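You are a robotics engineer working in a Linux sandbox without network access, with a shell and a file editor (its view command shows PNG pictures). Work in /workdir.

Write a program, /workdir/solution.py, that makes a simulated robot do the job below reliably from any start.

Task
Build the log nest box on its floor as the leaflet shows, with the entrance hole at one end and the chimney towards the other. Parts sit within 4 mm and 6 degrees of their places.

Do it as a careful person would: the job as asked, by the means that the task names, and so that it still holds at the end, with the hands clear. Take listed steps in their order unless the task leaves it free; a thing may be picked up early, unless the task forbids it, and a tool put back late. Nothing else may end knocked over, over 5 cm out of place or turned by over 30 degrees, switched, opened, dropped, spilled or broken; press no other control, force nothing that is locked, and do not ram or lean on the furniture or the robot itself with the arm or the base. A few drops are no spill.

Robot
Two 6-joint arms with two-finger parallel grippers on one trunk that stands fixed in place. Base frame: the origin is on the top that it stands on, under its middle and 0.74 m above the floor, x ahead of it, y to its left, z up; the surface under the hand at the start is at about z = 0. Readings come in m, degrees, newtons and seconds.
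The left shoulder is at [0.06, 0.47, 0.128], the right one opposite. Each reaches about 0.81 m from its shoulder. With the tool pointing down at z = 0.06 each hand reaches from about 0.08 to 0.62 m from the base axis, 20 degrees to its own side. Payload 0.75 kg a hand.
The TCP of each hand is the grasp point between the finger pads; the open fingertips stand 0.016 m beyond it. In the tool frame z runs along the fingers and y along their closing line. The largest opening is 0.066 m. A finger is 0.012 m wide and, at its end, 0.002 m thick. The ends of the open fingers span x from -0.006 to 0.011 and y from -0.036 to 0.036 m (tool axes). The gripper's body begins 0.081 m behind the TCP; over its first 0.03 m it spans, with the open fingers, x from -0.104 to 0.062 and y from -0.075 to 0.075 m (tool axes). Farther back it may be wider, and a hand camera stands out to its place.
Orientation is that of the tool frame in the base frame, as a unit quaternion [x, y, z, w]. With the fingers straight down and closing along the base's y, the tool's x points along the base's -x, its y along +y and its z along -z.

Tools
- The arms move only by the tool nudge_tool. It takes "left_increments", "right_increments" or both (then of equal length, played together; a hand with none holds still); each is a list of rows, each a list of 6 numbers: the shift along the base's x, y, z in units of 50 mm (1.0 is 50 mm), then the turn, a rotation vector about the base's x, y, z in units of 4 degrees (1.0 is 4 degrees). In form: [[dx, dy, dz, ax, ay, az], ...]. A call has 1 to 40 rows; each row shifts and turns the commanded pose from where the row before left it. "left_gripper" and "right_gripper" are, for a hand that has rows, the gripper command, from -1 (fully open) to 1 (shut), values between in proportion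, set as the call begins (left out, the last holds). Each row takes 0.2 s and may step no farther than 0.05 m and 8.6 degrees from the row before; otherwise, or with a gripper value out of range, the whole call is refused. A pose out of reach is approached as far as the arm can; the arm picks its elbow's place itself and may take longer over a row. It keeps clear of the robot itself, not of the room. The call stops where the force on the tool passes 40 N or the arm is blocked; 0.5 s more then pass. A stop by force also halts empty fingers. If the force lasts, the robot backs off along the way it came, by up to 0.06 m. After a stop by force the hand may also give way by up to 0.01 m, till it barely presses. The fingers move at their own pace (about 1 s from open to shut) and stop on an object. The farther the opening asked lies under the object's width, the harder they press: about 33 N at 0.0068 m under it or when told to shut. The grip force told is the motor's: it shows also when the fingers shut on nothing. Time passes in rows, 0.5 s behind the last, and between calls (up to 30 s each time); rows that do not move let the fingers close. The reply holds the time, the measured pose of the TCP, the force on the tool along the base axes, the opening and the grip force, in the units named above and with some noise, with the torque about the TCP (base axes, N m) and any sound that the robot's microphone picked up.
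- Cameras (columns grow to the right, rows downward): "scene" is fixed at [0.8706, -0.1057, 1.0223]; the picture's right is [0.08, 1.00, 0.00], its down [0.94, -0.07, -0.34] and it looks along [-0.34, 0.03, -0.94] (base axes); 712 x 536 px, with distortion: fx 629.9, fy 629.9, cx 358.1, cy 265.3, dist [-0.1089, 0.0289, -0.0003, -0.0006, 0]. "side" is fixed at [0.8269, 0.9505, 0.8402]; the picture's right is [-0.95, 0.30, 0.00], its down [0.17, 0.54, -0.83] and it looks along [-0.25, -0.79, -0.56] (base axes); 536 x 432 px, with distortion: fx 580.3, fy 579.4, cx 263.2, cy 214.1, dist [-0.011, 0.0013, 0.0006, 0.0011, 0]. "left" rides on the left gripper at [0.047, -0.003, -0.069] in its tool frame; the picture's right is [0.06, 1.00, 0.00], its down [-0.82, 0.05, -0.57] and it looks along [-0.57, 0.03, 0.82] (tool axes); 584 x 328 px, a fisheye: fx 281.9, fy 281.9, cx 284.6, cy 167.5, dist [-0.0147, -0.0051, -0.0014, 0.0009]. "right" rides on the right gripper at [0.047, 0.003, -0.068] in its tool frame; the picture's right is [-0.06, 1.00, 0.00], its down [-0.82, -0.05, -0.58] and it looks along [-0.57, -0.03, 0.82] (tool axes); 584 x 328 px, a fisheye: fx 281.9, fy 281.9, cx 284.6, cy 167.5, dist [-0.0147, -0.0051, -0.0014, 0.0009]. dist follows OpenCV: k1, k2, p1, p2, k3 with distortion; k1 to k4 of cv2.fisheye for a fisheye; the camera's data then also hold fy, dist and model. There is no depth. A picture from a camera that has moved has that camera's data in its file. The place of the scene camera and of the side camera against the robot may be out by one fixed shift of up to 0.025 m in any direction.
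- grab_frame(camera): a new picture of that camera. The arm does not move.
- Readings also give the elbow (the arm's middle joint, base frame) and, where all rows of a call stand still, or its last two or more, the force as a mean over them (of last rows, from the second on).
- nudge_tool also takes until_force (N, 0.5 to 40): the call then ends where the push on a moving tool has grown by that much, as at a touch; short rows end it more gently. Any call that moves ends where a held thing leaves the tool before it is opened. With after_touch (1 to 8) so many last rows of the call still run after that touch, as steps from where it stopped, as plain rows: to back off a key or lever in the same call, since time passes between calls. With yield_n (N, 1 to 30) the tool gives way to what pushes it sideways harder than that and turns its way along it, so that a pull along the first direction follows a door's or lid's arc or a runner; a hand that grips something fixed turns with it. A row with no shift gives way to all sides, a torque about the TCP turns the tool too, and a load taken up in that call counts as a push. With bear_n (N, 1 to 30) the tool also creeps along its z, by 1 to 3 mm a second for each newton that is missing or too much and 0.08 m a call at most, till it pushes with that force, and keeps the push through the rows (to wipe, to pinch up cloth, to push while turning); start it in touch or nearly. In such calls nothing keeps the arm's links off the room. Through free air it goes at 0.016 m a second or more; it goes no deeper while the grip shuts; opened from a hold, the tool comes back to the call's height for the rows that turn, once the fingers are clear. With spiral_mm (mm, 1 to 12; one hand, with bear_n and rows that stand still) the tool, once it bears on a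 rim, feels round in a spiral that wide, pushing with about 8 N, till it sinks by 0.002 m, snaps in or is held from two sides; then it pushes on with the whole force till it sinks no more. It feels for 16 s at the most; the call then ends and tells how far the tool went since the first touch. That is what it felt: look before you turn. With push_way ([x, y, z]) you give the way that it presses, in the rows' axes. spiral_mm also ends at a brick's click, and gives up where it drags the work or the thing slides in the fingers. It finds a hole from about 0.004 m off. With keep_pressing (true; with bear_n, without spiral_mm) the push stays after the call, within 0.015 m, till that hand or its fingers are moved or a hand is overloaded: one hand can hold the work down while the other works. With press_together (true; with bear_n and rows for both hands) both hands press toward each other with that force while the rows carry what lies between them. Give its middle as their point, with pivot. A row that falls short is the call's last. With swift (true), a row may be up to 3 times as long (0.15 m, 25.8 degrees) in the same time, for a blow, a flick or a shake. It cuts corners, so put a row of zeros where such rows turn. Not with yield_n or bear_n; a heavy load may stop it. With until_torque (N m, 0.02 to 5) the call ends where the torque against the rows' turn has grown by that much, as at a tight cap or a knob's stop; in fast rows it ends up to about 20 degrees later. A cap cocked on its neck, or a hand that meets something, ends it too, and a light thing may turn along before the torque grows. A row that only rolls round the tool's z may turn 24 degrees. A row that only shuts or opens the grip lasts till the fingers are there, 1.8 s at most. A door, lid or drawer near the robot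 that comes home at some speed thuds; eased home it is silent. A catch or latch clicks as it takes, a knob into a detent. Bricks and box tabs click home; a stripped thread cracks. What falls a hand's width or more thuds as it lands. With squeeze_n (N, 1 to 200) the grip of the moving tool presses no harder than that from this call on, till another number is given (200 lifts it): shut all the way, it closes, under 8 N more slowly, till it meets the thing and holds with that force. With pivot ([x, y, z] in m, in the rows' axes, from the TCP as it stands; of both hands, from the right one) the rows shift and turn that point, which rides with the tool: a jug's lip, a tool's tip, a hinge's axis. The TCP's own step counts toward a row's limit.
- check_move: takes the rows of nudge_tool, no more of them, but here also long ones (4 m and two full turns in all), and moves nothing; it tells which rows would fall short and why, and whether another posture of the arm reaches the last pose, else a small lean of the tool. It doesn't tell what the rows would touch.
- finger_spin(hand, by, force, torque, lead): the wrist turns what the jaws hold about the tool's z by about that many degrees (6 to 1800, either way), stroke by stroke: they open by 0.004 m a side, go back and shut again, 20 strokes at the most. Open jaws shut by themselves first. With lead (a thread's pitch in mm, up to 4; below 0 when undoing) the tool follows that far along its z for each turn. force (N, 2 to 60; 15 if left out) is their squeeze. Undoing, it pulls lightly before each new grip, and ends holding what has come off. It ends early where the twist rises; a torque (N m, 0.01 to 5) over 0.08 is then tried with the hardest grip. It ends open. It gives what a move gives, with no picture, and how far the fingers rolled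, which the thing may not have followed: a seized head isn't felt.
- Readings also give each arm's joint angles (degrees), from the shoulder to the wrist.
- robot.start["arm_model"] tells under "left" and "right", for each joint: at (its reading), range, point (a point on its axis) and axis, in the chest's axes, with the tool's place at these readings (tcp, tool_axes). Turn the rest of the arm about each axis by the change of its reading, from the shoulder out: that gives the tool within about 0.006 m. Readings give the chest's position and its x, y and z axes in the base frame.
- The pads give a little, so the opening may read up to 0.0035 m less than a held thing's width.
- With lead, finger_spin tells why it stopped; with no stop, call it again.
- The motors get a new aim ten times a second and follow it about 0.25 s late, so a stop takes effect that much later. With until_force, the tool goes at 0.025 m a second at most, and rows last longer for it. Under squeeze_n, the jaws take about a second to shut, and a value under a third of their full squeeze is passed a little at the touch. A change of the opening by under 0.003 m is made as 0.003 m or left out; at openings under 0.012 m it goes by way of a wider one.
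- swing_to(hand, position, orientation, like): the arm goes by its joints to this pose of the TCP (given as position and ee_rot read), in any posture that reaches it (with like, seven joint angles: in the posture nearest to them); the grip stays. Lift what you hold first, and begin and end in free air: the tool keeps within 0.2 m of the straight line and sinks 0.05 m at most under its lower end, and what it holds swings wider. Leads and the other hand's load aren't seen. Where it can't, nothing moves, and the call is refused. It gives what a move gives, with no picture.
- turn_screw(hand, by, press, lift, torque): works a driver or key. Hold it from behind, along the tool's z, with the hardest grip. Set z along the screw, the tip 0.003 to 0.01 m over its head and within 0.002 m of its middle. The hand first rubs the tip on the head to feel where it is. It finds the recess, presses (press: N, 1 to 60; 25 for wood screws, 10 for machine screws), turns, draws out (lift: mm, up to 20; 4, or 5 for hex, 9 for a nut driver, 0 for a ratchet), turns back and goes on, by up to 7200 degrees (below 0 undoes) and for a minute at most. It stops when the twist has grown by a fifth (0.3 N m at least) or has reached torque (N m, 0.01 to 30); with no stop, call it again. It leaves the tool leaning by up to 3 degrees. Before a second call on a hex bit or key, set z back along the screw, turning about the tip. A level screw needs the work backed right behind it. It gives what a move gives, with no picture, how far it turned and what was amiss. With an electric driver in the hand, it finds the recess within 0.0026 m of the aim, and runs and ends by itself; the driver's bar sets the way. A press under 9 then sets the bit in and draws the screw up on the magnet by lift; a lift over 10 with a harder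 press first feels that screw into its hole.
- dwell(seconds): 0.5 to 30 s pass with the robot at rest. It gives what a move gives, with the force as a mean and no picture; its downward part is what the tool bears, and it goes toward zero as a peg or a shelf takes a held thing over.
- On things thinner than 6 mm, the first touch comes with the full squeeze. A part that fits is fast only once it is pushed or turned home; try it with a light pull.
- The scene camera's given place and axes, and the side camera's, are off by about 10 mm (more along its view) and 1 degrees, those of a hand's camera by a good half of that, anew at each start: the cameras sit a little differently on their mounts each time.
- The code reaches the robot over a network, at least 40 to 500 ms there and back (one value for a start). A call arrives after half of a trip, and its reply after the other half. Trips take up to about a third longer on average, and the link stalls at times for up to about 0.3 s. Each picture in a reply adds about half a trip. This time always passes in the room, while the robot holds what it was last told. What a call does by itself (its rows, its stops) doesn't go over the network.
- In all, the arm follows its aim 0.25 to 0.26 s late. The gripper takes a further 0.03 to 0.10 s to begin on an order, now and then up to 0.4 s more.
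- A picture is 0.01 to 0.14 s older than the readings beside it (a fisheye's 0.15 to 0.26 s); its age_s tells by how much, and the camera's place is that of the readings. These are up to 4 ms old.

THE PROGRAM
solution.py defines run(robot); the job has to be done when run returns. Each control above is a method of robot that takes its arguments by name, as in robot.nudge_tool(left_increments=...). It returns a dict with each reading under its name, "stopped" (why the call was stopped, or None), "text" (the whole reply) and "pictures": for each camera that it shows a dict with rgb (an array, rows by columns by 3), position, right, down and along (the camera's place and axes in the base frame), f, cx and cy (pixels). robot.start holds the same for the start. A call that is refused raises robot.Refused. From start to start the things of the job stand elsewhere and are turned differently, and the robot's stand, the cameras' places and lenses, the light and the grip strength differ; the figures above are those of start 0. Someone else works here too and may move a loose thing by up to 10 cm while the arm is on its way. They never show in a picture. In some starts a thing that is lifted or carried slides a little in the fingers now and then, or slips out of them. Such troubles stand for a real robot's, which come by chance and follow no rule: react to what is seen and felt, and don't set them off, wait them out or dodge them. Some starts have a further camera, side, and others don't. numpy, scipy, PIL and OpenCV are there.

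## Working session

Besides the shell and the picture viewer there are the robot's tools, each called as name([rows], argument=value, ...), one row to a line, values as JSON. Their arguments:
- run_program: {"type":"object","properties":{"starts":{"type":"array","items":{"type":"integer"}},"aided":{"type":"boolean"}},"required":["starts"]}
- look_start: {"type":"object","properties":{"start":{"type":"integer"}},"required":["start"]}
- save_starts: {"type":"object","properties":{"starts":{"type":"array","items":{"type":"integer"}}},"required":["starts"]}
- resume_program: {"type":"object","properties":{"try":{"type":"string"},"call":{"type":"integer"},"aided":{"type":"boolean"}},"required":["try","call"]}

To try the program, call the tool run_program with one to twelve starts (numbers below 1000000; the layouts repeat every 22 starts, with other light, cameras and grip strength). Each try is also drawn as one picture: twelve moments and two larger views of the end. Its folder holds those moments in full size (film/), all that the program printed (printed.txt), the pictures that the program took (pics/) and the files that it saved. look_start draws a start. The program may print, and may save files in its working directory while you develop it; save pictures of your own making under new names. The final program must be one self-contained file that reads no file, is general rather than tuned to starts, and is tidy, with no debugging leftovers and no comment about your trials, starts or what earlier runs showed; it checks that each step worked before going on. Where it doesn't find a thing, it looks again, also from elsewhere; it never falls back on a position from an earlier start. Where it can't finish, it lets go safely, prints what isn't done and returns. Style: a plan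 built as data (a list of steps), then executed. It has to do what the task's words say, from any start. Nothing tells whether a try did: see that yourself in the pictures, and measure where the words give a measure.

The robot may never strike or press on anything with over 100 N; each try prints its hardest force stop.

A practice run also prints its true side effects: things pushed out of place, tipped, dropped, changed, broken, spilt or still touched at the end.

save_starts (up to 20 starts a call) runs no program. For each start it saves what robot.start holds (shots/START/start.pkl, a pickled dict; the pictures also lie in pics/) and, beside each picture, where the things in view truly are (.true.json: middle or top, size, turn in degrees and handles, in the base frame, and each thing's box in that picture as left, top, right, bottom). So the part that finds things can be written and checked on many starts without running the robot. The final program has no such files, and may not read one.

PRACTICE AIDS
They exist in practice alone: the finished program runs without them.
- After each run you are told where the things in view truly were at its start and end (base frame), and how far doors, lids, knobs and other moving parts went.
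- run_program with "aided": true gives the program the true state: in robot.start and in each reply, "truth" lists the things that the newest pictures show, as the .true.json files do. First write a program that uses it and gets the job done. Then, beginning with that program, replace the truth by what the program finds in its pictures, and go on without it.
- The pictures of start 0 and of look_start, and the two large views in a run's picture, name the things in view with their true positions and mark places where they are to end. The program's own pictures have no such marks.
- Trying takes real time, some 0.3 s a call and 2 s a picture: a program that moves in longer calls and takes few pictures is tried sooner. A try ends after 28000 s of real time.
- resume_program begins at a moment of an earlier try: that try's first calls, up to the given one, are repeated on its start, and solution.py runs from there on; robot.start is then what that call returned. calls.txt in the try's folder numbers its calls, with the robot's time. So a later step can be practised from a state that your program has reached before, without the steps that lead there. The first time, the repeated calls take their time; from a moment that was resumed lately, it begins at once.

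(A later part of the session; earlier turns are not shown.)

```bash
cd /workdir; cat src/f_bench.py
```

```text
# ---------------------------------------------------------------- the bench: what lies where, and free ways through it

STOCK = {"board": 1, "floor": 1, "roof": 1, "log": 12, "leaflet": 1, "plain gable": 1, "entrance gable": 1, "ridge pole": 1, "chimney": 1}
OTHER_GABLE = {"plain gable": "entrance gable", "entrance gable": "plain gable"}
TABLE = Thing("table", np.eye(4))
SURE = spread((1, 1, 0.3), (0.15, 0.15, 0.5))
SEATED, JUST_LET_GO, ROUGHLY = spread((0.45, 0.45, 0.2), (0.15, 0.15, 0.3)), spread(2, 2), spread(3, 3)


class Bench:
    def __init__(self, robot):
        self.robot = robot
        self.arms = [Arm(robot, "left"), Arm(robot, "right")]
        self.things, self.built, self.missing = [], {}, dict(STOCK)
        self.covered, self.suspects, self.failures = set(), set(), []
        self.cameras = [camera for camera in ("scene", "side") if camera in robot.start["pictures"]]
        self.evidence, self.hunted = {"gable": 0, "roof": 0}, False
        self.balance, self.fixed, self.overview, self.close_up = {}, {}, None, None

    def other(self, arm):
        return self.arms[arm is self.arms[0]]

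    def the(self, kind):
        return next((thing for thing in self.things if thing.kind == kind), None)

    def holder(self, thing):
        return next((arm for arm in self.arms if arm.load is thing), None)

    def besides(self, *these):
        return [thing for thing in self.things if thing not in these]

    def lying(self, *but):
        return [thing for thing in self.besides(*but) if not self.holder(thing)]

    def loose(self):
        return [thing for thing in self.lying(*self.built) if thing.kind not in FIXTURES]

    def nearest_first(self, point):
        return sorted(self.arms, key=lambda arm: np.linalg.norm(arm.shoulder - point))

    # -- pictures

    def grab(self, camera):
        return self.robot.grab_frame(camera=camera)["pictures"][camera]

    def fixed_view(self, camera):
        picture = self.grab(camera)
        if camera not in self.balance:
            self.balance[camera] = white_balance(picture["rgb"])
        view = View(picture, self.balance[camera])
        view.screens = [part for arm in self.arms for part in arm.body() + [Thing("base", pose(arm.shoulder))]]
        if camera in self.fixed:
            view.T = self.fixed[camera]
        elif self.things:
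            tie = Tie(view, view.T, spread(25, 1.2))
            search([view], self.things, view, tie.doubt, 20000)
            fit([view], self.things, [tie], (6, 4, 3, 2, 2))
            self.fixed[camera] = view.T
        return view

    def hand_view(self, arm, picture, q):
        arm.note(camera_pose(picture) @ inverse(arm.read_mount), q)
        view = View(picture, self.balance[arm.side])
        view.T = arm.tool() @ arm.mount
        view.riding, view.screens = gripper(inverse(arm.mount), arm.width)[:2], self.other(arm).body()
        return view

    def look(self, *arms):
        """Takes a picture with each of these hands and fits all poses to them. Tells how well each thing is borne out."""
        support = self.adjust({arm: self.hand_view(arm, self.grab(arm.side), arm.q) for arm in arms})
        if any(support[thing].poor and support[thing].expected > 30 for thing in self.loose() + [self.the("floor")]):
            self.glance()
        return support

    def tie(self, thing, views=(), slack=0):
        """A held thing is tied to its hand's camera, a built one to the part below it, and any other to where it lay."""
        arm, base = self.holder(thing), self.built.get(thing)
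        if arm in views:
            tool = arm.tool()
            A = carried(thing.T[:3, 3] - apply(tool, PINCH))
            doubt = A @ spread((2, 0.4, 2), (2, 3, 0.8), tool[:3, :3]) @ A.T
            return Tie(thing, inverse(arm.mount) @ arm.grip, doubt * (1 + 8 * slack), views[arm])
        if base:
            return Tie(thing, inverse(base.T) @ thing.T, thing.doubt + slack * spread(4, 3), base)
        return Tie(thing, thing.T, (spread(3, 2) if arm else thing.doubt) + slack * spread((8, 8, 0), (0, 0, 5)))

    def adjust(self, views):
        pictures, before = list(views.values()), {thing: thing.T for thing in self.things}
        ties = {thing: self.tie(thing, views) for thing in self.things}
        for upset in False, True:
            for thing, T in before.items():
                thing.T = T
            for arm, view in views.items():
                view.T = arm.tool() @ arm.mount
                ties[view] = Tie(view, view.T, arm.camera_doubt())
                if upset or np.trace(ties[view].doubt[3:, 3:]) > (1.5 * DEG) ** 2:
                    search([view], self.lying(), view, ties[view].doubt, 20000)
                    if arm.load:
                        arm.load.T = view.T @ ties[arm.load].offset
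            support = fit(pictures, self.things, list(ties.values()), (9, 5, 3, 2, 2))
            if all(support[view].expected < 60 or support[view].share > 0.4 for view in pictures) or upset:
                break
            for arm in views:
                arm.forget(0, 4)
        for thing in self.things:
            if support[thing].poor and thing not in self.covered:
                support[thing] = self.recapture(pictures, self.tie(thing, views, 1), 4000) or support[thing]
        self.take_in(views, support, before)
        return support

    def recapture(self, pictures, tie, count):
        """Searches as far as its tie allows for a thing with all that is built on it. Gives its support if it is found."""
        group = [tie.item]
        for thing, base in self.built.items():
            group += [thing] * (base in group)
        before, ties = [thing.T for thing in group], [tie] + [self.tie(thing) for thing in group[1:]]
        search(pictures, self.things, tie.item, tie.doubt, count, group[1:])
        support = fit(pictures, self.things, ties, (6, 4, 2, 2), group)[tie.item]
        if support.good and support.share > 0.55 and support.found >= 20 and np.trace(support.doubt[:3, :3]) < (3 * MM) ** 2:
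            return support
        for thing, T in zip(group, before):
            thing.T = T
        return None

    def take_in(self, views, support, before):
        """Keeps what a fit has borne out, and undoes the rest."""
        for arm, view in views.items():
            if not support[view].poor:
                arm.learn(view.T, support[view].doubt)
            if arm.load and support[arm.load].good:
                arm.grip = arm.mount @ inverse(view.T) @ arm.load.T
        box_seen = any(support[thing].good for thing in self.built)
        for thing in self.things:
            arm, seated = self.holder(thing), self.built.get(thing)
            if arm:
                thing.T = arm.tool() @ arm.grip
            elif support[thing].good and seated:
                thing.doubt = SEATED
                self.suspects.discard(thing)
            elif support[thing].good:
                self.settle(thing, support[thing].doubt)
            elif not (box_seen and thing in self.built):
                thing.T = before[thing]
            if seated and support[thing].poor and support[thing].expected > 40:
                self.suspects.add(thing)
            if support[thing].good and not (arm and thing.kind == "roof"):
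                self.tell_apart(thing, list(views.values()))
        self.close_up = next(iter(views.values()))

    def tell_apart(self, thing, views):
        """Gathers evidence on which gable has the entrance, or at which end of the roof its peg stands."""
        matter = thing.kind.split()[-1]
        if self.evidence.get(matter, np.inf) < 2.5:
            rival = replace(thing, T=thing.T @ turn("z", 180)) if matter == "roof" else replace(thing, kind=OTHER_GABLE[thing.kind])
            evidence = self.evidence[matter] + preference(views, self.besides(thing), thing, rival)
            self.evidence[matter] = abs(evidence)
            if evidence < 0:
                thing.T = rival.T
            if evidence < 0 and matter == "gable":
                self.missing.update({kind: self.missing[other] for kind, other in OTHER_GABLE.items()})
                for gable in self.things:
                    gable.kind = OTHER_GABLE.get(gable.kind, gable.kind)

    def settle(self, thing, doubt):
        """Takes a thing that lies level to rest exactly so."""
        resting = Thing(thing.kind, levelled(thing.T))
        level = lay(resting, self.the("board"))
        metres, degrees = distance(resting.T, thing.T)
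        if level and metres < 2 * MM and degrees < 2.5:
            thing.T, thing.doubt = resting.T, SURE + doubt * np.outer(*[(1, 1, 0, 0, 0, 1)] * 2)
        else:
            thing.doubt = spread(1, 0.7) + doubt

    # -- finding what is missing

    def unbuild(self, thing):
        below = self.built.pop(thing, None)
        self.built = {other: below if base is thing else base for other, base in self.built.items()}

    def lose(self, thing):
        self.things.remove(thing)
        self.unbuild(thing)
        self.missing[thing.kind] += 1
        self.hunted = False

    def place_anew(self, thing, found):
        thing.T, thing.doubt = found.T, found.doubt
        if thing.kind == "roof":
            self.evidence["roof"] = 0

    def seek(self, view, kinds=STOCK, any_way_up=True):
        for kind in kinds:
            for found in find(view, self.things, kind, self.missing[kind], self.the("board"), any_way_up) if self.missing[kind] else []:
                self.things.append(found)
                self.place_anew(found, found)
                self.missing[kind] -= 1

    def glance(self, camera="scene"):
        """Checks with a fixed camera that the things still lie where they did, and looks for those that don't."""
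        view = self.overview = self.fixed_view(camera)
        before = {thing: thing.T for thing in self.things}
        support = fit([view], self.things, [Tie(view, view.T, spread(3, 0.2))] + [Tie(t, t.T, spread(1.5, 1)) for t in before], (3, 2))
        self.fixed[camera] = view.T
        for thing, T in before.items():
            thing.T = T
        floor = self.the("floor")
        if support[floor].poor and self.recapture([view], Tie(floor, floor.T, spread((45, 45, 0.01), (0.01, 0.01, 12))), 30000):
            floor.doubt = spread((10, 10, 0.3), (0.15, 0.15, 5))
        suspects = [thing for thing in self.loose() if support[thing].poor]
        while suspects:
            known, thing = self.besides(*suspects), suspects.pop()
            thing.doubt = thing.doubt + ROUGHLY
            for found in find(view, known, thing.kind, 1, self.the("board"), least=0.45):
                self.place_anew(thing, found)
        self.seek(view)

    def peer(self, point, distance=0.24):
        """Looks at a point from above with the nearest free hand that can."""
        for arm in self.nearest_first(point):
            postures = [] if arm.load else list(self.viewpoints(arm, point, (distance, distance + 0.08), (45, 60, 75), 50 * MM))
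            if postures:
                self.travel(arm, min(postures, key=lambda q: arm.strain(q) + 2 * (arm.tool(q) @ arm.mount)[2, 2]), FULL_WIDTH)
                return self.look(arm)
        return None

    def examine(self, thing):
        """Settles from the latest pictures how a thing lies, be it flat or aslant. Tells whether it is there at all."""
        views, known = [self.overview, self.close_up], self.besides(thing)
        flat = [replace(thing, T=levelled(thing.T) @ roll) for roll in ROLLS.get(thing.kind, [UPRIGHT])]
        tried = [(refine(views[1:], known, variant, self.the("board")), variant) for variant in flat]
        if max(share for share, _ in tried) < 0.8:
            tried += fallen(views, known, thing.kind, self.the("board"), thing.middle, 0.1)
        for found in likeliest(views[1:], known, tried):
            thing.T = min((found.T @ twin for twin in HALF_TURNS), key=lambda T: distance(T, thing.T)[1])
            self.settle(thing, spread(1, 1))
            return True
        return False

    def inspect(self):
        """Takes a close look at each top part that seems to have left the box, and each thing that is only roughly placed."""
        for thing in [thing for thing in self.built if thing in self.suspects - self.covered]:
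            if all(self.peer(thing.middle, distance) and thing in self.suspects for distance in (0.2, 0.3)):
                self.lose(thing)
        self.suspects.clear()
        for thing in self.loose() + [self.the("floor")]:
            if thing.doubt[0, 0] > 0.7 * ROUGHLY[0, 0]:
                if self.peer(thing.middle) and thing.kind != "floor" and not self.examine(thing):
                    self.lose(thing)
                thing.doubt = np.minimum(thing.doubt, 0.6 * ROUGHLY)

    def hunt(self):
        """Looks for what is missing with the fixed cameras, and then with the hands' from all over the table."""
        for arm in self.arms:
            self.park(arm)
        for camera in self.cameras:
            if any(self.missing.values()):
                self.glance(camera)
                self.inspect()
        for x, y in itertools.product((0, 0.2, -0.2), (0, 0.3, -0.3, 0.55, -0.55)):
            if any(self.missing.values()) and self.peer(apply(self.the("board").T, np.array([x, y, 0])), 0.3):
                self.seek(self.close_up)
                self.inspect()
        self.hunted = True

    def first_sight(self, camera):
        """Finds the things with a fixed camera, whose height and tilt are fitted to their known sizes."""
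        view = self.overview = self.fixed_view(camera)
        self.seek(view, ("board", "floor", "roof", "log"), False)
        if self.things:
            fit([view], self.things, [Tie(view, view.T, spread(20, 1.2))] + [Tie(t, t.T, t.doubt) for t in self.things], (6, 4, 3, 2, 2))
        self.fixed[camera] = view.T
        self.seek(view, ("leaflet", "log", "ridge pole", "chimney"), False)
        self.seek(view)
        for thing in self.things:
            thing.doubt = np.minimum(thing.doubt, ROUGHLY)

    def calibrate(self, arm):
        """Looks over the arm's side of the board from several postures, to learn where its camera and tool truly are."""
        board, floor = self.the("board"), self.the("floor")
        end = min((apply(board.T, np.array([0, y, BOARD_TOP])) for y in (-0.33, 0.33)), key=lambda p: np.linalg.norm(p - arm.shoulder))
        shots, postures = [], []
        for share, opening in (0.35, 66), (0, 40), (0.4, 24), (0.8, 66), (1, 44):
            free = self.viewpoints(arm, floor.middle + share * (end - floor.middle), (0.3, 0.38), (45, 60, 75), 70 * MM)
            if postures:
                free = sorted(free, key=lambda q: arm.strain(q) - min(np.minimum(np.abs(q - old), 0.8).sum() for old in postures))
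            else:
                free = sorted(free, key=lambda q: arm.strain(q) + 3 * (arm.tool(q) @ arm.mount)[2, 2])
            for q in free[:1]:
                self.travel(arm, q, opening * MM)
                shots.append((self.grab(arm.side), arm.width))
                postures.append(arm.q)
        balances = [white_balance(picture["rgb"]) for picture, _ in shots]
        self.balance[arm.side] = np.median(balances, axis=0)
        mounts = [inverse(arm.frames(q)[-1]) @ camera_pose(picture) for (picture, _), q in zip(shots, postures)]
        arm.read_mount = moved(mounts[0], np.mean([gap(mount, mounts[0]) for mount in mounts], axis=0))
        arm.mount = find_mount([(View(picture, self.balance[arm.side]), width) for picture, width in shots], arm.read_mount)
        for (picture, arm.width), q in zip(shots, postures):
            self.adjust({arm: self.hand_view(arm, picture, q)})

    # -- free postures and ways

    def room(self, arm, q, opening=None, most=40 * MM):
        """How much room the arm and its load have in that posture. Its links need less, the other arm is given more."""
        other, body = self.other(arm), arm.body(q, opening)
        hand, links = body[:3] + ([Thing(arm.load.kind, arm.tool(q) @ arm.grip)] if arm.load else []), body[3:]
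        most = clearance(hand, self.lying() + [TABLE], most)
        most = min(most, 3 * clearance(links, self.lying(), most / 3))
        return min(most, clearance(hand + links, other.body() + [other.load] * bool(other.load), most + 10 * MM) - 10 * MM)

    def headroom(self, T, opening):
        """How far the fingers stay above the board and the table, up to a few millimetres."""
        return clearance(gripper(T, opening)[:2], [self.the("board"), TABLE], 3 * MM)

    def viewpoints(self, arm, point, distances, elevations, room):
        """Free postures in which the hand's camera sees a point beside the fingertips."""
        away = point - arm.shoulder
        for azimuth, elevation, far, flip in itertools.product((-70, -35, 0, 35, 70), elevations, distances, (0, 180)):
            sight = tool_pose(*point, np.arctan2(away[1], away[0]) / DEG + azimuth, 90 - elevation) @ shift(z=-far) @ turn("z", flip)
            q = arm.joints_for(sight @ turn("y", 18) @ pose(-arm.mount[:3, 3]))
            if arm.strain(q) < 1.5 and self.room(arm, q, FULL_WIDTH, room) > room - MM:
                yield q

    def way(self, arm, goal, opening):
        """Postures that lead to the goal: up by the shoulder, across and down, if need be after backing out along the fingers."""
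        opening = max(opening or 0, arm.width)

        def clear(a, b, room):
            count = 2 + int(np.abs(b - a) @ (0.6, 0.6, 0.4, 0.2, 0.2, 0.12) / (20 * MM))
            return room <= 0 or all(self.room(arm, q, opening, room + MM) >= room for q in np.linspace(a, b, count))

        def exits(q):
            room, back = min(self.room(arm, q, opening), 12 * MM) - 6 * MM, arm.joints_for(arm.tool(q) @ shift(z=-80 * MM))
            return [(q, room)] + ([(back, max(room, 6 * MM))] if arm.strain(back) < np.inf and clear(q, back, room) else [])

        for margin, *ends in itertools.product((20 * MM, 12 * MM), exits(arm.q), exits(goal)):
            for level in 0, 0.08, 0.11, 0.14, 0.18, 0.22, 0.27, 0.33, 0.40, 0.47:
                tops = [arm.lifted(q, level) for q, _ in ends]
                if clear(*tops, margin) and all(clear(q, top, room) for (q, room), top in zip(ends, tops)):
                    way = [arm.q, ends[0][0], *tops, ends[1][0], goal]
                    return [q for last, q in zip(way, way[1:]) if q is not last]
        return None

    def travel(self, arm, goal, opening=None, make_room=True):
        other = self.other(arm)
        make_room = make_room and not other.load
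        way = None if make_room and self.apart(arm, goal) < 35 * MM else self.way(arm, goal, opening)
        if way is None and make_room:
            self.park(other, False)
            way = self.way(arm, goal, opening)
        if way is None and not np.array_equal(goal, self.parked(arm)):
            self.park(arm, False)
            way = self.way(arm, goal, opening)
        if way is None:
            raise Trouble(f"the {arm.side} arm finds no free way")
        arm.move(*way, opening=opening)

    def apart(self, arm, q):
        """How near the arm comes to the other one in that posture, or a little below it."""
        return min(clearance(arm.body(arm.raised(q, rise)), self.other(arm).body()) for rise in (0, -50 * MM))

    @staticmethod
    def parked(arm):
        outward = np.sign(arm.shoulder[1]) * 40
        return arm.inverse_kinematics(shift(*arm.shoulder[:2]) @ turn("z", outward) @ tool_pose(0.31, 0, 0.28, lean=10))

    def park(self, arm, make_room=True):
        if np.abs(arm.q - self.parked(arm)).max() > 3 * DEG:
            self.travel(arm, self.parked(arm), make_room=make_room)

    def survey(self):
        for arm in self.arms:
            arm.move(arm.raised(arm.q, 80 * MM), self.parked(arm), opening=FULL_WIDTH)
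        for camera in self.cameras:
            if not (self.the("board") and self.the("floor")):
                self.first_sight(camera)
        if not (self.the("board") and self.the("floor")):
            raise Trouble("the board with the floor on it is not to be seen")
        for arm in self.arms:
            self.calibrate(arm)
            self.park(arm)
```

```bash
cd /workdir; cat src/a_geometry.py src/b_shapes.py
```

```text
import collections
import copy
import itertools
from dataclasses import dataclass, replace

import cv2
import numpy as np
from scipy.linalg import block_diag, eigh
from scipy.spatial import ConvexHull
from scipy.spatial.transform import Rotation

MM = 0.001
DEG = np.pi / 180


# ---------------------------------------------------------------- rigid poses (4 x 4 matrices)

def pose(position=(0, 0, 0), rotation=None):
    T = np.eye(4)
    T[:3, 3] = position
    if rotation is not None:
        T[:3, :3] = rotation
    return T


def turn(axis, degrees):
    """The pose that turns about the x, y or z axis."""
    i, j = {"x": (1, 2), "y": (2, 0), "z": (0, 1)}[axis]
    c, s = np.cos(degrees * DEG), np.sin(degrees * DEG)
    T = np.eye(4)
    T[i, i], T[i, j], T[j, i], T[j, j] = c, -s, s, c
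    return T


def shift(x=0.0, y=0.0, z=0.0):
    return pose((x, y, z))


def inverse(T):
    return pose(-T[:3, :3].T @ T[:3, 3], T[:3, :3].T)


def apply(T, points):
    return points @ T[:3, :3].T + T[:3, 3]


def unit(v):
    return v / np.maximum(np.linalg.norm(v, axis=-1, keepdims=True), 1e-12)


def moved(T, step):
    """T after a shift and a turn about its own origin, both given in the base axes."""
    return pose(T[:3, 3] + step[:3], cv2.Rodrigues(np.array(step[3:], float))[0] @ T[:3, :3])


def gap(T, origin):
    """The step for which moved(origin, step) is T."""
    rotation = Rotation.from_matrix(T[:3, :3] @ origin[:3, :3].T).as_rotvec()
    return np.concatenate([T[:3, 3] - origin[:3, 3], rotation])


def distance(T, other):
    """Metres and degrees between two poses."""
    step = gap(T, other)
    return np.linalg.norm(step[:3]), np.linalg.norm(step[3:]) / DEG


def heading(T):
    return np.arctan2(T[1, 0], T[0, 0]) / DEG


def cross_matrix(v):
    return np.array([[0, -v[2], v[1]], [v[2], 0, -v[0]], [-v[1], v[0], 0]])


def spread(mm, degrees, axes=np.eye(3)):
    """The covariance of a pose with these standard deviations along and about the axes."""
    scale = block_diag(axes, axes) * np.concatenate([np.ones(3) * mm * MM, np.ones(3) * degrees * DEG])
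    return scale @ scale.T


def carried(lever):
    """Turns a small step of a body about one point into its step about the point that lies a lever away."""
    A = np.eye(6)
    A[:3, 3:] = -cross_matrix(lever)
    return A


def motions(centre, steps):
    """A stack of poses, one for each step about the centre."""
    stack = np.tile(np.eye(4), (len(steps), 1, 1))
    stack[:, :3, :3] = Rotation.from_rotvec(steps[:, 3:]).as_matrix()
    stack[:, :3, 3] = centre - stack[:, :3, :3] @ centre + steps[:, :3]
    return stack


# ---------------------------------------------------------------- what the things look like (mm)

RED, WHITE, PLANK, BOARD, PINE, SLATE, STONE, BLACK, FINGER, ANY, HIDDEN = range(11)

# For each colour: log(R/G) and log(B/G), their spreads, and the range of G.
TINTS = np.array([
    (0.76, -0.11, 0.16, 0.10, 15, 130), (0.04, -0.04, 0.06, 0.06, 120, 400),
    (0.16, -0.165, 0.04, 0.06, 80, 190), (0.24, -0.19, 0.05, 0.06, 35, 120),
    (0.18, -0.32, 0.07, 0.07, 130, 400), (0.02, 0.02, 0.05, 0.05, 25, 110),
    (0.08, -0.07, 0.045, 0.05, 100, 200), (0.12, -0.12, 0.15, 0.15, 0, 60),
    (0.03, -0.03, 0.10, 0.10, 12, 100), (0, 0, 9, 9, 0, 400), (0, 0, 9, 9, 0, 400)])
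BOARD_RGB = np.array([104.0, 81.0, 66.3])


def block(x0, x1, y0, y1, z0, z1):
    return np.array(list(itertools.product((x0, x1), (y0, y1), (z0, z1))), float)


def prism(outline, axis, *stations):
    """An outline, drawn in the two other axes, repeated at the stations along one axis."""
    return np.array([np.insert(np.array(corner, float), axis, at) for corner in outline for at in stations])


def octagon(half_width, half_height, chamfer):
    corners = (half_width, half_height - chamfer), (half_width - chamfer, half_height)
    return [(a * i, b * j) for a, b in corners for i in (-1, 1) for j in (-1, 1)]


def circle(u, v, radius):
    return [(u + radius * np.cos(a), v + radius * np.sin(a)) for a in np.arange(16) * np.pi / 8]


def mirrored(pieces, axis):
    return [(colour, corners * np.where(np.arange(3) == axis, -1, 1)) for colour, corners in pieces]


def paired(pieces, axis):
    return pieces + mirrored(pieces, axis)


class Shape:
    """A rigid body of coloured convex pieces, with points along its edges and over its skin."""

    def __init__(self, pieces):
        planes, samples, skin = [], [], []
        for _, corners in pieces:
            hull = ConvexHull(corners * MM)
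            faces = hull.equations
            planes.append(faces[np.unique(np.round(faces * (1, 1, 1, 100), 4) + 0.0, axis=0, return_index=True)[1]])
            for face, (triangle, neighbours) in enumerate(zip(hull.points[hull.simplices], hull.neighbors)):
                skin.append(self.cover(*triangle))
                for k, other in enumerate(neighbours):
                    if other > face and faces[face, :3] @ faces[other, :3] < 0.999:
                        samples.append(self.trace(*np.delete(triangle, k, 0), faces[face, :3], faces[other, :3]))
        most = max(map(len, planes))
        self.planes = np.array([np.vstack([p] + [p[:1]] * (most - len(p))) for p in planes])
        axes = np.vstack([np.eye(3), -np.eye(3)])
        self.bounds = np.hstack([self.planes, [np.column_stack([axes, -(corners * MM @ axes.T).max(0)]) for _, corners in pieces]])
        self.colours = np.array([colour for colour, _ in pieces])
        self.points, self.tangents, self.front, self.back, rest = np.hsplit(np.vstack(samples), 5)
        self.count, self.inset = rest[:, 0].astype(int), rest[:, 1]
        skin = np.vstack([corners * MM for _, corners in pieces] + skin)
        self.low, self.high = skin.min(0), skin.max(0)
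        cell = np.median(self.high - self.low) / 8 + 2 * MM
        self.skin = skin[np.unique(np.round(skin / cell), axis=0, return_index=True)[1]]
        self.corners = block(*np.column_stack([self.low, self.high]).ravel())

    @staticmethod
    def trace(a, b, front, back):
        length = np.linalg.norm(b - a)
        count = np.arange(max(1, int(length / MM)))
        share = (count + 0.5) / len(count)
        same = np.tile(np.concatenate([unit(b - a), front, back]), (len(count), 1))
        return np.column_stack([a + share[:, None] * (b - a), same, count + 1, np.minimum(share, 1 - share) * length, share])

    @staticmethod
    def cover(a, b, c):
        steps = np.linspace(0, 1, min(40, 2 + int(max(np.linalg.norm(b - a), np.linalg.norm(c - a)) / (4 * MM))))
        u, v = (w.ravel() for w in np.meshgrid(steps, steps))
        return (a + u[:, None] * (b - a) + v[:, None] * (c - a))[u + v < 1.001]

    def cast(self, origin, rays):
        """The rays that come near the body, how far each goes to hit it, and the colour there."""
        with np.errstate(divide="ignore", invalid="ignore"):
            a, b = (self.low - origin) / rays, (self.high - origin) / rays
            near = np.flatnonzero(np.maximum(np.minimum(a, b).max(1), 0) <= np.maximum(a, b).min(1))
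            slope = (rays[near] @ self.planes[..., :3].reshape(-1, 3).T).reshape(len(near), *self.planes.shape[:2])
            way = -(self.planes[..., :3] @ origin + self.planes[..., 3]) / slope
        enter, leave = np.where(slope <= 0, way, -np.inf).max(2), np.where(slope > 0, way, np.inf).min(2)
        enter = np.where((enter < leave) & (enter > 0), enter, np.inf)
        return near, enter.min(1), self.colours[enter.argmin(1)]

    def clearance(self, points, most):
        """How near the points come to the body (below zero: inside it)."""
        points = points[((points > self.low - most) & (points < self.high + most)).all(1)]
        beyond = points @ self.bounds[..., :3].reshape(-1, 3).T + self.bounds[..., 3].ravel()
        return beyond.reshape(len(points), *self.bounds.shape[:2]).max(2).min(initial=most)


def make_shapes():
    section, end = octagon(10.8, 10.7, 2.9), octagon(10.1, 10.0, 2.5)
    log = [(RED, np.vstack([prism(section, 0, -43, 43), prism(end, 0, -44, 44)]))] + paired([
        (RED, block(43, 68, -10.8, 10.8, -6.3, 6.3)),
        (WHITE, np.vstack([prism(section, 0, 68, 82.3), prism(end, 0, 83)]))], 0)
    sills = paired([(colour, corners + (0, 56, 18)) for colour, corners in log], 1)
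    gable = [(RED, block(-44, 44, -10.8, 10.8, 0, 5.5)), (RED, block(-9.2, 9.2, -10.8, 10.8, 5.5, 59.5))] + paired([
        (RED, prism([(9.2, 5.5), (83, 5.5), (83, 23.7), (9.2, 76.6)], 1, -10.8, 10.8)),
        (WHITE, block(68, 83, -10.8, 10.8, 0, 5.5))], 0)
    ring = [(WHITE, prism(circle(0, 33.4, 19.7), 1, -11.2, 11.2)), (ANY, prism(circle(0, 33.4, 13.5), 1, -11.3, 11.3))]
    finger = [(FINGER, np.array([(8.2, 0, 16), (-2.4, 0, 16), (18.3, 6, -52), (20.7, 32.7, -52), (-27, 6.8, -52), (-27, 24, -52)])),
              (HIDDEN, prism(circle(15, -51, 12.5), 1, 10, 28)), (HIDDEN, block(-24, 19, 8, 28, -80, -50))]
    return {kind: Shape(pieces) for kind, pieces in {
        "board": [(BOARD, block(-169, 169, -439, 439, 0, 12))],
        "leaflet": [(WHITE, prism([(-2, 3), (-167, 240), (-168, 239), (-3, 2.5)], 1, -215, 215)),
                    (HIDDEN, prism([(-16, 0), (-167, 215), (-190, 0)], 1, -195, 195))],
        "floor": [(PLANK, block(-93.4, 93.4, -93.4, 93.4, 0, 17.6))] + sills,
        "log": log,
        "plain gable": gable,
        "entrance gable": gable + ring,
        "ridge pole": [(PINE, block(-69, 69, -7.6, 7.6, -7.6, 7.6))] + paired([(PINE, block(69, 77.3, -11.3, 11.3, -7.6, 7.6))], 0),
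        "roof": [(WHITE, block(-90, 90, -14, 14, 69.8, 93.3)), (PINE, block(35.1, 45.3, -5.1, 5.1, 93.3, 112.1))] + paired([
            (SLATE, prism([(0, 66.8), (90.4, 0), (94.5, 5.5), (4.1, 72.3)], 0, -89.8, 89.8))], 1),
        "chimney": [(STONE, block(-12.7, 12.7, -12.7, 12.7, -18.3, 18.3)), (BLACK, block(-5.2, 5.2, -5.2, 5.2, -18.4, 18.4))],
        "finger": finger,
        "other finger": mirrored(finger, 1),
        "palm": [(HIDDEN, corners) for corners in (
            block(-26, 26, -77, 77, -105, -71), block(42, 64, -12, 12, -92, -72),
            block(-106, -58, -23, 23, -140, -92), prism(circle(0, 0, 36), 2, -235, -105))],
        "table": [(ANY, block(-200, 900, -1000, 1000, -50, 0))],
        "base": [(HIDDEN, prism(circle(0, 0, 105), 2, -128, -100)), (HIDDEN, prism(circle(0, 0, 75), 2, -100, 30))],
        "upper arm": [(HIDDEN, np.vstack([block(-22, 22, -25, 25, -20, 0), block(-80, 22, -25, 25, 285, 325)])),
                      (HIDDEN, block(-50, 25, -48, 48, 270, 330))],
        "forearm": [(HIDDEN, block(-22, 22, -28, 28, 0, 320)), (HIDDEN, block(-30, 30, -40, 40, 160, 320))],
    }.items()}


SHAPES = make_shapes()


@dataclass(eq=False)
class Thing:
    kind: str
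    T: np.ndarray
    doubt: np.ndarray = None

    @property
    def shape(self):
        return SHAPES[self.kind]

    @property
    def middle(self):
        return apply(self.T, (self.shape.low + self.shape.high) / 2)


# The turns that leave a part looking the same.
HALF_TURNS = [np.eye(4), turn("z", 180)]
TWINS = {"roof": [np.eye(4)], "chimney": [turn("z", 90 * k) @ turn("x", flip) for k in range(4) for flip in (0, 180)]}


def twins(kind, T):
    return [T @ twin for twin in TWINS.get(kind, HALF_TURNS)]


def nearest_twin(thing, T):
    """Of the poses in which a thing looks the same as it does now, the one nearest to T."""
    return min(twins(thing.kind, thing.T), key=lambda twin: distance(twin, T)[1])


def gripper(T, width):
    return [Thing("finger", T @ shift(y=width / 2)), Thing("other finger", T @ shift(y=-width / 2)), Thing("palm", T)]


def cast(things, origin, rays):
    """Depth, colour and number of the thing that each ray meets first. The table has the number -1."""
    with np.errstate(divide="ignore"):
        depth = np.where(rays[:, 2] < 0, -origin[2] / rays[:, 2], np.inf)
    colour, owner = np.full(len(rays), ANY), np.full(len(rays), -1)
    for number, thing in enumerate(things):
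        R = thing.T[:3, :3]
        near, way, tint = thing.shape.cast((origin - thing.T[:3, 3]) @ R, rays @ R)
        first = way < depth[near]
        depth[near[first]], colour[near[first]], owner[near[first]] = way[first], tint[first], number
    return depth, colour, owner


def clearance(these, those, most=40 * MM):
    """How near these things come to those, up to the most that matters. Below zero they overlap."""
    boxes = [[apply(thing.T, thing.shape.corners) for thing in group] for group in (these, those)]
    for (a, box), (b, other) in itertools.product(zip(these, boxes[0]), zip(those, boxes[1])):
        if most > 0 and (box.max(0) + most > other.min(0)).all() and (other.max(0) + most > box.min(0)).all():
            T = inverse(b.T) @ a.T
            most = b.shape.clearance(apply(T, a.shape.skin), most)
            most = a.shape.clearance(apply(inverse(T), b.shape.skin), most)
    return most
```

```bash
cd /workdir; cat src/c_views.py
```

```text
# ---------------------------------------------------------------- pictures, and fitting poses to them

def likeness(rgb, colour, shade=1.0):
    """From 0 to 1: how well pixels suit a colour, which may lie in shade with that share of the light."""
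    red, green, blue = np.moveaxis(np.log(rgb + 4), -1, 0)
    a, b, spread_a, spread_b, dark, light = np.moveaxis(TINTS[colour], -1, 0)
    lit, shaded = (np.maximum(0, np.maximum(np.log(dark * share + 4) - green, green - np.log(light + 4))) / 0.15 for share in (1, shade))
    misfit = ((red - green - a) / spread_a) ** 2 + ((blue - green - b) / spread_b) ** 2 + np.minimum(lit ** 2, 2 + shaded ** 2)
    return (1 / (1 + misfit / 6) ** 2).astype(np.float32)


def developed(rgb, balance):
    """The balanced picture, with burnt-out reds and greens raised as far as the blue beside them suggests."""
    red, green, blue = np.moveaxis(rgb * balance, -1, 0)
    burnt, warmth = np.clip((rgb - 220.0) / 20, 0, 1), np.maximum(1, (green + 1) / (blue + 1))
    green = green * warmth ** (0.35 * burnt[..., 1])
    return np.float32(np.dstack([red + burnt[..., 0] * np.maximum(0, green * warmth ** 0.6 - red), green, blue]))


def sample(image, pixels):
    where = pixels.reshape(pixels.shape[0], -1, 2).astype(np.float32)
    values = cv2.remap(image, where, None, cv2.INTER_LINEAR, borderMode=cv2.BORDER_REPLICATE)
    return values.reshape(pixels.shape[:-1] + image.shape[2:])


def camera_pose(picture):
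    axes = np.column_stack([picture["right"], picture["down"], picture["along"]])
    return pose(picture["position"], Rotation.from_matrix(axes).as_matrix())


class Outline:
    """Points where a picture should show a border between two colours."""

    def __init__(self, **columns):
        self.__dict__.update(columns)

    def keep(self, chosen):
        return Outline(**{name: column[chosen] for name, column in self.__dict__.items()})


class View:
    """A picture with its lens, the camera's pose in the room, and the robot's parts that are in the way."""

    def __init__(self, picture, balance=1.0):
        self.image = developed(picture["rgb"], balance)
        self.size = np.array(self.image.shape[1::-1])
        self.focal = np.array([picture["f"], picture.get("fy", picture["f"])])
        self.centre = np.array([picture["cx"], picture["cy"]])
        self.fisheye = picture.get("model") == "fisheye"
        self.lens = np.array(picture.get("dist", np.zeros(5)), float)
        self.T = camera_pose(picture)
        self.riding, self.screens, self.maps = [], [], {}

    def map(self, colour, blur=1.2):
        if (colour, blur) not in self.maps:
            self.maps[colour, blur] = cv2.GaussianBlur(likeness(self.image, colour), (0, 0), blur)
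        return self.maps[colour, blur]

    def project(self, local):
        x, y, z = np.moveaxis(local, -1, 0)
        k = self.lens
        if self.fisheye:
            radius = np.maximum(np.hypot(x, y), 1e-9)
            angle = np.arctan2(radius, z)
            scale = angle * np.polyval([*k[3::-1], 1], angle ** 2) / radius
            return np.stack([x * scale, y * scale], -1) * self.focal + self.centre
        x, y = x / np.maximum(z, MM), y / np.maximum(z, MM)
        r2 = np.minimum(x * x + y * y, 1.0)
        scale = 1 + r2 * (k[0] + r2 * (k[1] + r2 * k[4]))
        flat = [x * scale + 2 * k[2] * x * y + k[3] * (r2 + 2 * x * x), y * scale + k[2] * (r2 + 2 * y * y) + 2 * k[3] * x * y]
        return np.stack(flat, -1) * self.focal + self.centre

    def pixels(self, points):
        return self.project(apply(inverse(self.T), points))

    def holds(self, pixels):
        inside = ((pixels > 3) & (pixels < self.size - 4)).all(-1)
        return inside & (np.linalg.norm(pixels - self.centre, axis=-1) < 275) if self.fisheye else inside

    def rays(self, pixels):
        matrix = np.array([[self.focal[0], 0, self.centre[0]], [0, self.focal[1], self.centre[1]], [0, 0, 1]])
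        undistort = cv2.fisheye.undistortPoints if self.fisheye else cv2.undistortPoints
        flat = undistort(np.array(pixels, float).reshape(-1, 1, 2), matrix, self.lens).reshape(-1, 2)
        return unit(np.column_stack([flat, np.ones(len(flat))])) @ self.T[:3, :3].T

    def cast(self, things, rays):
        in_the_way = self.screens + [Thing(thing.kind, self.T @ thing.T) for thing in self.riding]
        return cast(things + in_the_way, self.T[:3, 3], rays)

    def render(self, things, low, high, stride):
        """A grid of pixels, and the depth, the colour and the number of the thing that each should show."""
        pixels = np.stack(np.meshgrid(*map(np.arange, low, high, (stride, stride))), -1)
        depth, colour, owner = (column.reshape(pixels.shape[:2]) for column in self.cast(things, self.rays(pixels)))
        return pixels, depth, np.where(self.holds(pixels), colour, HIDDEN), owner

    def outline(self, things, spacing=5, subjects=None, blind=(FINGER, HIDDEN)):
        eye, pixel = self.T[:3, 3], 1 / self.focal[0]
        parts = []
        for thing in subjects or things:
            shape, number = thing.shape, things.index(thing)
            towards = apply(inverse(thing.T), eye) - shape.points
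            size = np.linalg.norm(towards, axis=1) * pixel
            stride = np.maximum(1, np.round(spacing * size / MM)).astype(int)
            k = np.flatnonzero(((shape.count + stride // 2) % stride == 0) & (shape.inset > 1.2 * size))
            k = k[((towards[k] * shape.front[k]).sum(1) > 0) | ((towards[k] * shape.back[k]).sum(1) > 0)]
            parts.append((apply(thing.T, shape.points[k]), shape.tangents[k] @ thing.T[:3, :3].T, np.full(len(k), number)))
        point, tangent, owner = map(np.concatenate, zip(*parts))
        ray = unit(point - eye)
        line = Outline(point=point, tangent=tangent, owner=owner, ray=ray, depth=np.linalg.norm(point - eye, axis=1),
                       pixel=self.pixels(point), side=unit(np.cross(ray, tangent)) * pixel)
        line = line.keep(self.holds(line.pixel) & (ray @ self.T[:3, 2] > 0.3))

        def beside(step):
            found = self.cast(things, np.vstack([line.ray - step * line.side, line.ray + step * line.side]))
            return [column.reshape(2, -1) for column in found]

        depth, (line.before, line.after), owner = beside(0.02)
        in_shadow = (owner[0] != owner[1]) & (depth.max(0) < line.depth + 1.2 * MM)
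        line = line.keep((depth.min(0) > line.depth - 0.7 * MM) & (line.before != line.after) & ~in_shadow
                         & ~np.isin(line.before, blind) & ~np.isin(line.after, blind))
        _, (before, after), _ = beside(2.5)
        line = line.keep((before == line.before) & (after == line.after))
        along = unit(self.pixels(line.point + 1e-5 * line.tangent) - line.pixel)
        normal = along[:, ::-1] * (-1, 1)
        stretch = ((self.pixels(line.point + 0.01 * line.side * line.depth[:, None]) - line.pixel) * normal).sum(1) / 0.01
        line.normal = normal * np.sign(stretch)[:, None]
        line.pull = line.side * (np.abs(stretch) / line.depth / pixel ** 2)[:, None]
        return line

    def measure(self, line, reach):
        """How many pixels beside each point its border truly lies, and how far to trust that."""
        if not len(line.pixel):
            return np.zeros(0), np.zeros(0)
        steps = np.arange(-reach - 3, reach + 4)
        across = line.pixel[:, None] + steps[:, None] * line.normal[:, None]
        along = line.normal[:, None, ::-1] * (1, -1)
        profile = sum(sample(self.image, across + k * along) for k in (-1, 0, 1)) / 3
        before, after = (profile[:, :-6] + profile[:, 1:-5]) / 2, (profile[:, 5:-1] + profile[:, 6:]) / 2
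        suits = 1.0
        for rgb, own, other in (before, line.before[:, None], line.after[:, None]), (after, line.after[:, None], line.before[:, None]):
            suits = suits * np.where(own == ANY, 1 - 0.9 * likeness(rgb, other), likeness(rgb, own, 0.3))
        change = unit(after - before)
        slope = profile[:, 2:] - profile[:, :-2]
        early, here, late = ((slope[:, k:k + 2 * reach + 1] * change).sum(2) for k in (1, 2, 3))
        score = np.sqrt(suits) * np.minimum(here / 40, 1) * ((here >= early) & (here > late) & (suits > 0.02))
        score = score * np.exp(-0.5 * (steps[3:-3] / (reach + 1)) ** 2)
        row, best = np.arange(len(score)), score.argmax(1)
        window = (profile[row[:, None], best[:, None] + np.arange(7)] * change[row, best][:, None]).sum(2)
        rise = np.maximum(np.diff(window, axis=1), 0) ** 2
        offset = best - reach + rise @ (np.arange(6) - 2.5) / (rise.sum(1) + 1e-6)
        return offset, np.minimum(1, 2.5 * score[row, best]) * (score[row, best] > 0.06)


@dataclass
class Tie:
    """What is known beforehand: the item's pose is near offset, taken from the base's pose if there is a base."""
    item: object
    offset: np.ndarray
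    doubt: np.ndarray
    base: object = None

    def rows(self, columns):
        J = np.zeros((6, 6 * len(columns)))
        J[:, columns[self.item]] = np.eye(6)
        expected = self.offset if self.base is None else self.base.T @ self.offset
        if self.base in columns:
            J[:, columns[self.base]] = -np.eye(6)
            J[:3, columns[self.base]][:, 3:] = cross_matrix(expected[:3, 3] - self.base.T[:3, 3])
        scale = np.linalg.inv(np.linalg.cholesky(self.doubt))
        return scale @ J, scale @ gap(expected, self.item.T)


class Support:
    """How well a fit is borne out: by what share of the outline, in all and for the worst way of sliding."""

    def __init__(self, normals, found, doubt):
        self.expected, self.found, self.doubt = len(found), found.sum(), doubt
        self.share = self.found / (self.expected + 2)
        self.weakest = eigh(*(part.T @ part + 3 * np.eye(3) for part in (normals[found], normals)), eigvals_only=True)[0]
        self.good = self.found >= 8 and self.share > 0.4 and self.weakest > 0.3
        self.poor = self.expected >= 15 and (self.share < 0.33 or self.weakest < 0.22)


def edge_rows(view, things, line, columns):
    """How the outline moves in the picture when the camera or a thing moves."""
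    J = np.zeros((len(line.pixel), 6 * len(columns)))
    for item, own, sign in [(view, slice(None), -1)] + [(thing, line.owner == n, 1) for n, thing in enumerate(things)]:
        if item in columns:
            J[own, columns[item]] = sign * np.hstack([line.pull[own], np.cross(line.point[own] - item.T[:3, 3], line.pull[own])])
    return J


def solve(J, offset, trust, prior, wanted, reach):
    """The step that suits most of the measured offsets, its covariance, and which offsets it suits."""
    step = np.zeros(J.shape[1])
    for tolerance in reach, reach / 2, max(reach / 4, 0.5), max(reach / 4, 0.5):
        weighted = J.T * (trust / (1 + ((offset - J @ step) / tolerance) ** 2))
        doubt = np.linalg.inv(weighted @ J + prior.T @ prior)
        step = doubt @ (weighted @ offset + prior.T @ wanted)
    return step, doubt, (trust > 0) & (np.abs(offset - J @ step) < 1.2)


def fit(views, things, ties, reaches, subjects=None):
    """Moves the tied cameras and things until their outlines lie on the borders in the pictures."""
    columns = {tie.item: slice(6 * n, 6 * n + 6) for n, tie in enumerate(ties)}
    for reach in reaches:
        lines = [view.outline(things, 5 if reach < 6 else 8, subjects) for view in views]
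        offset, trust = map(np.concatenate, zip(*(view.measure(line, reach) for view, line in zip(views, lines))))
        J = np.vstack([edge_rows(view, things, line, columns) for view, line in zip(views, lines)])
        prior, wanted = map(np.concatenate, zip(*(tie.rows(columns) for tie in ties)))
        step, doubt, found = solve(J, offset, trust, prior, wanted, reach)
        for item, column in columns.items():
            item.T = moved(item.T, step[column])
    owner = np.concatenate([line.owner for line in lines])
    source = np.repeat(np.arange(len(views)), [len(line.owner) for line in lines])
    normals = unit(np.vstack([line.pull for line in lines]))
    return {item: Support(normals[numbers == n], found[numbers == n], doubt[columns[item], columns[item]])
            for group, numbers in ((things, owner), (views, source)) for n, item in enumerate(group) if item in columns}


def best_motion(views, lines, colours, stack, blur):
    """The motion of the outlines after which the colours suit their own sides best and the opposite ones least."""
    score = np.zeros(len(stack))
    for view, line in zip(views, lines):
        line = line.keep(np.isin(line.before, colours) | np.isin(line.after, colours))
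        line = line.keep(slice(None, None, 1 + len(line.pixel) // 150))
        pixels = view.pixels(line.point @ stack[:, :3, :3].transpose(0, 2, 1) + stack[:, None, :3, 3])
        for colour in colours:
            inward = (1 + blur) * line.normal * (1.0 * (line.after == colour) - (line.before == colour))[:, None]
            own = inward.any(1)
            if own.any():
                inside, outside = (sample(view.map(colour, blur), pixels[:, own] + k * inward[own]) for k in (1, -1))
                score += (inside - outside).sum(1)
    return stack[score.argmax()]


def search(views, things, item, doubt, count, riders=()):
    """Tries poses that the doubt allows for a camera, or a thing with its riders, ever nearer to the best one so far."""
    random = np.random.default_rng(0)
    for scale, blur, number in (1.3, 3, count), (0.45, 2, count // 4), (0.15, 1.2, count // 4):
        steps = random.normal(size=(number, 6)) @ np.linalg.cholesky(doubt).T * scale
        steps[0] = 0
        stack = motions(item.T[:3, 3], steps)
        if item in views:
            item.T = inverse(best_motion([item], [item.outline(things, 9)], [RED, PINE, SLATE], stack, blur)) @ item.T
        else:
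            colours = [colour for colour in set(item.shape.colours) if colour < ANY]
            motion = best_motion(views, [view.outline(things, 5, [item, *riders]) for view in views], colours, stack, blur)
            for thing in item, *riders:
                thing.T = motion @ thing.T


def find_mount(shots, mount):
    """The camera's pose on its hand, from the fingers' outlines in pictures with known openings."""
    hand, views = shift(z=1), [view for view, _ in shots]

    def outlines(camera):
        for view, width in shots:
            view.T = camera
            yield view.outline(gripper(hand, width), 8, blind=(HIDDEN,))

    shifts = np.array(list(itertools.product(*[np.arange(-16, 17, 2) * MM] * 3, [0], [0], [0])))
    camera = inverse(best_motion(views, list(outlines(hand @ mount)), [FINGER], motions(np.zeros(3), shifts), 2)) @ hand @ mount
    prior = np.linalg.inv(np.linalg.cholesky(spread(8, 0.7)))
    for reach in 6, 4, 3, 2, 2:
        lines = list(outlines(camera))
        offset, trust = map(np.concatenate, zip(*(view.measure(line, reach) for view, line in zip(views, lines))))
        J = np.vstack([edge_rows(view, [], line, {view: slice(6)}) for view, line in zip(views, lines)])
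        camera = moved(camera, solve(J, offset, trust, prior, prior @ gap(hand @ mount, camera), reach)[0])
    return inverse(hand) @ camera
```

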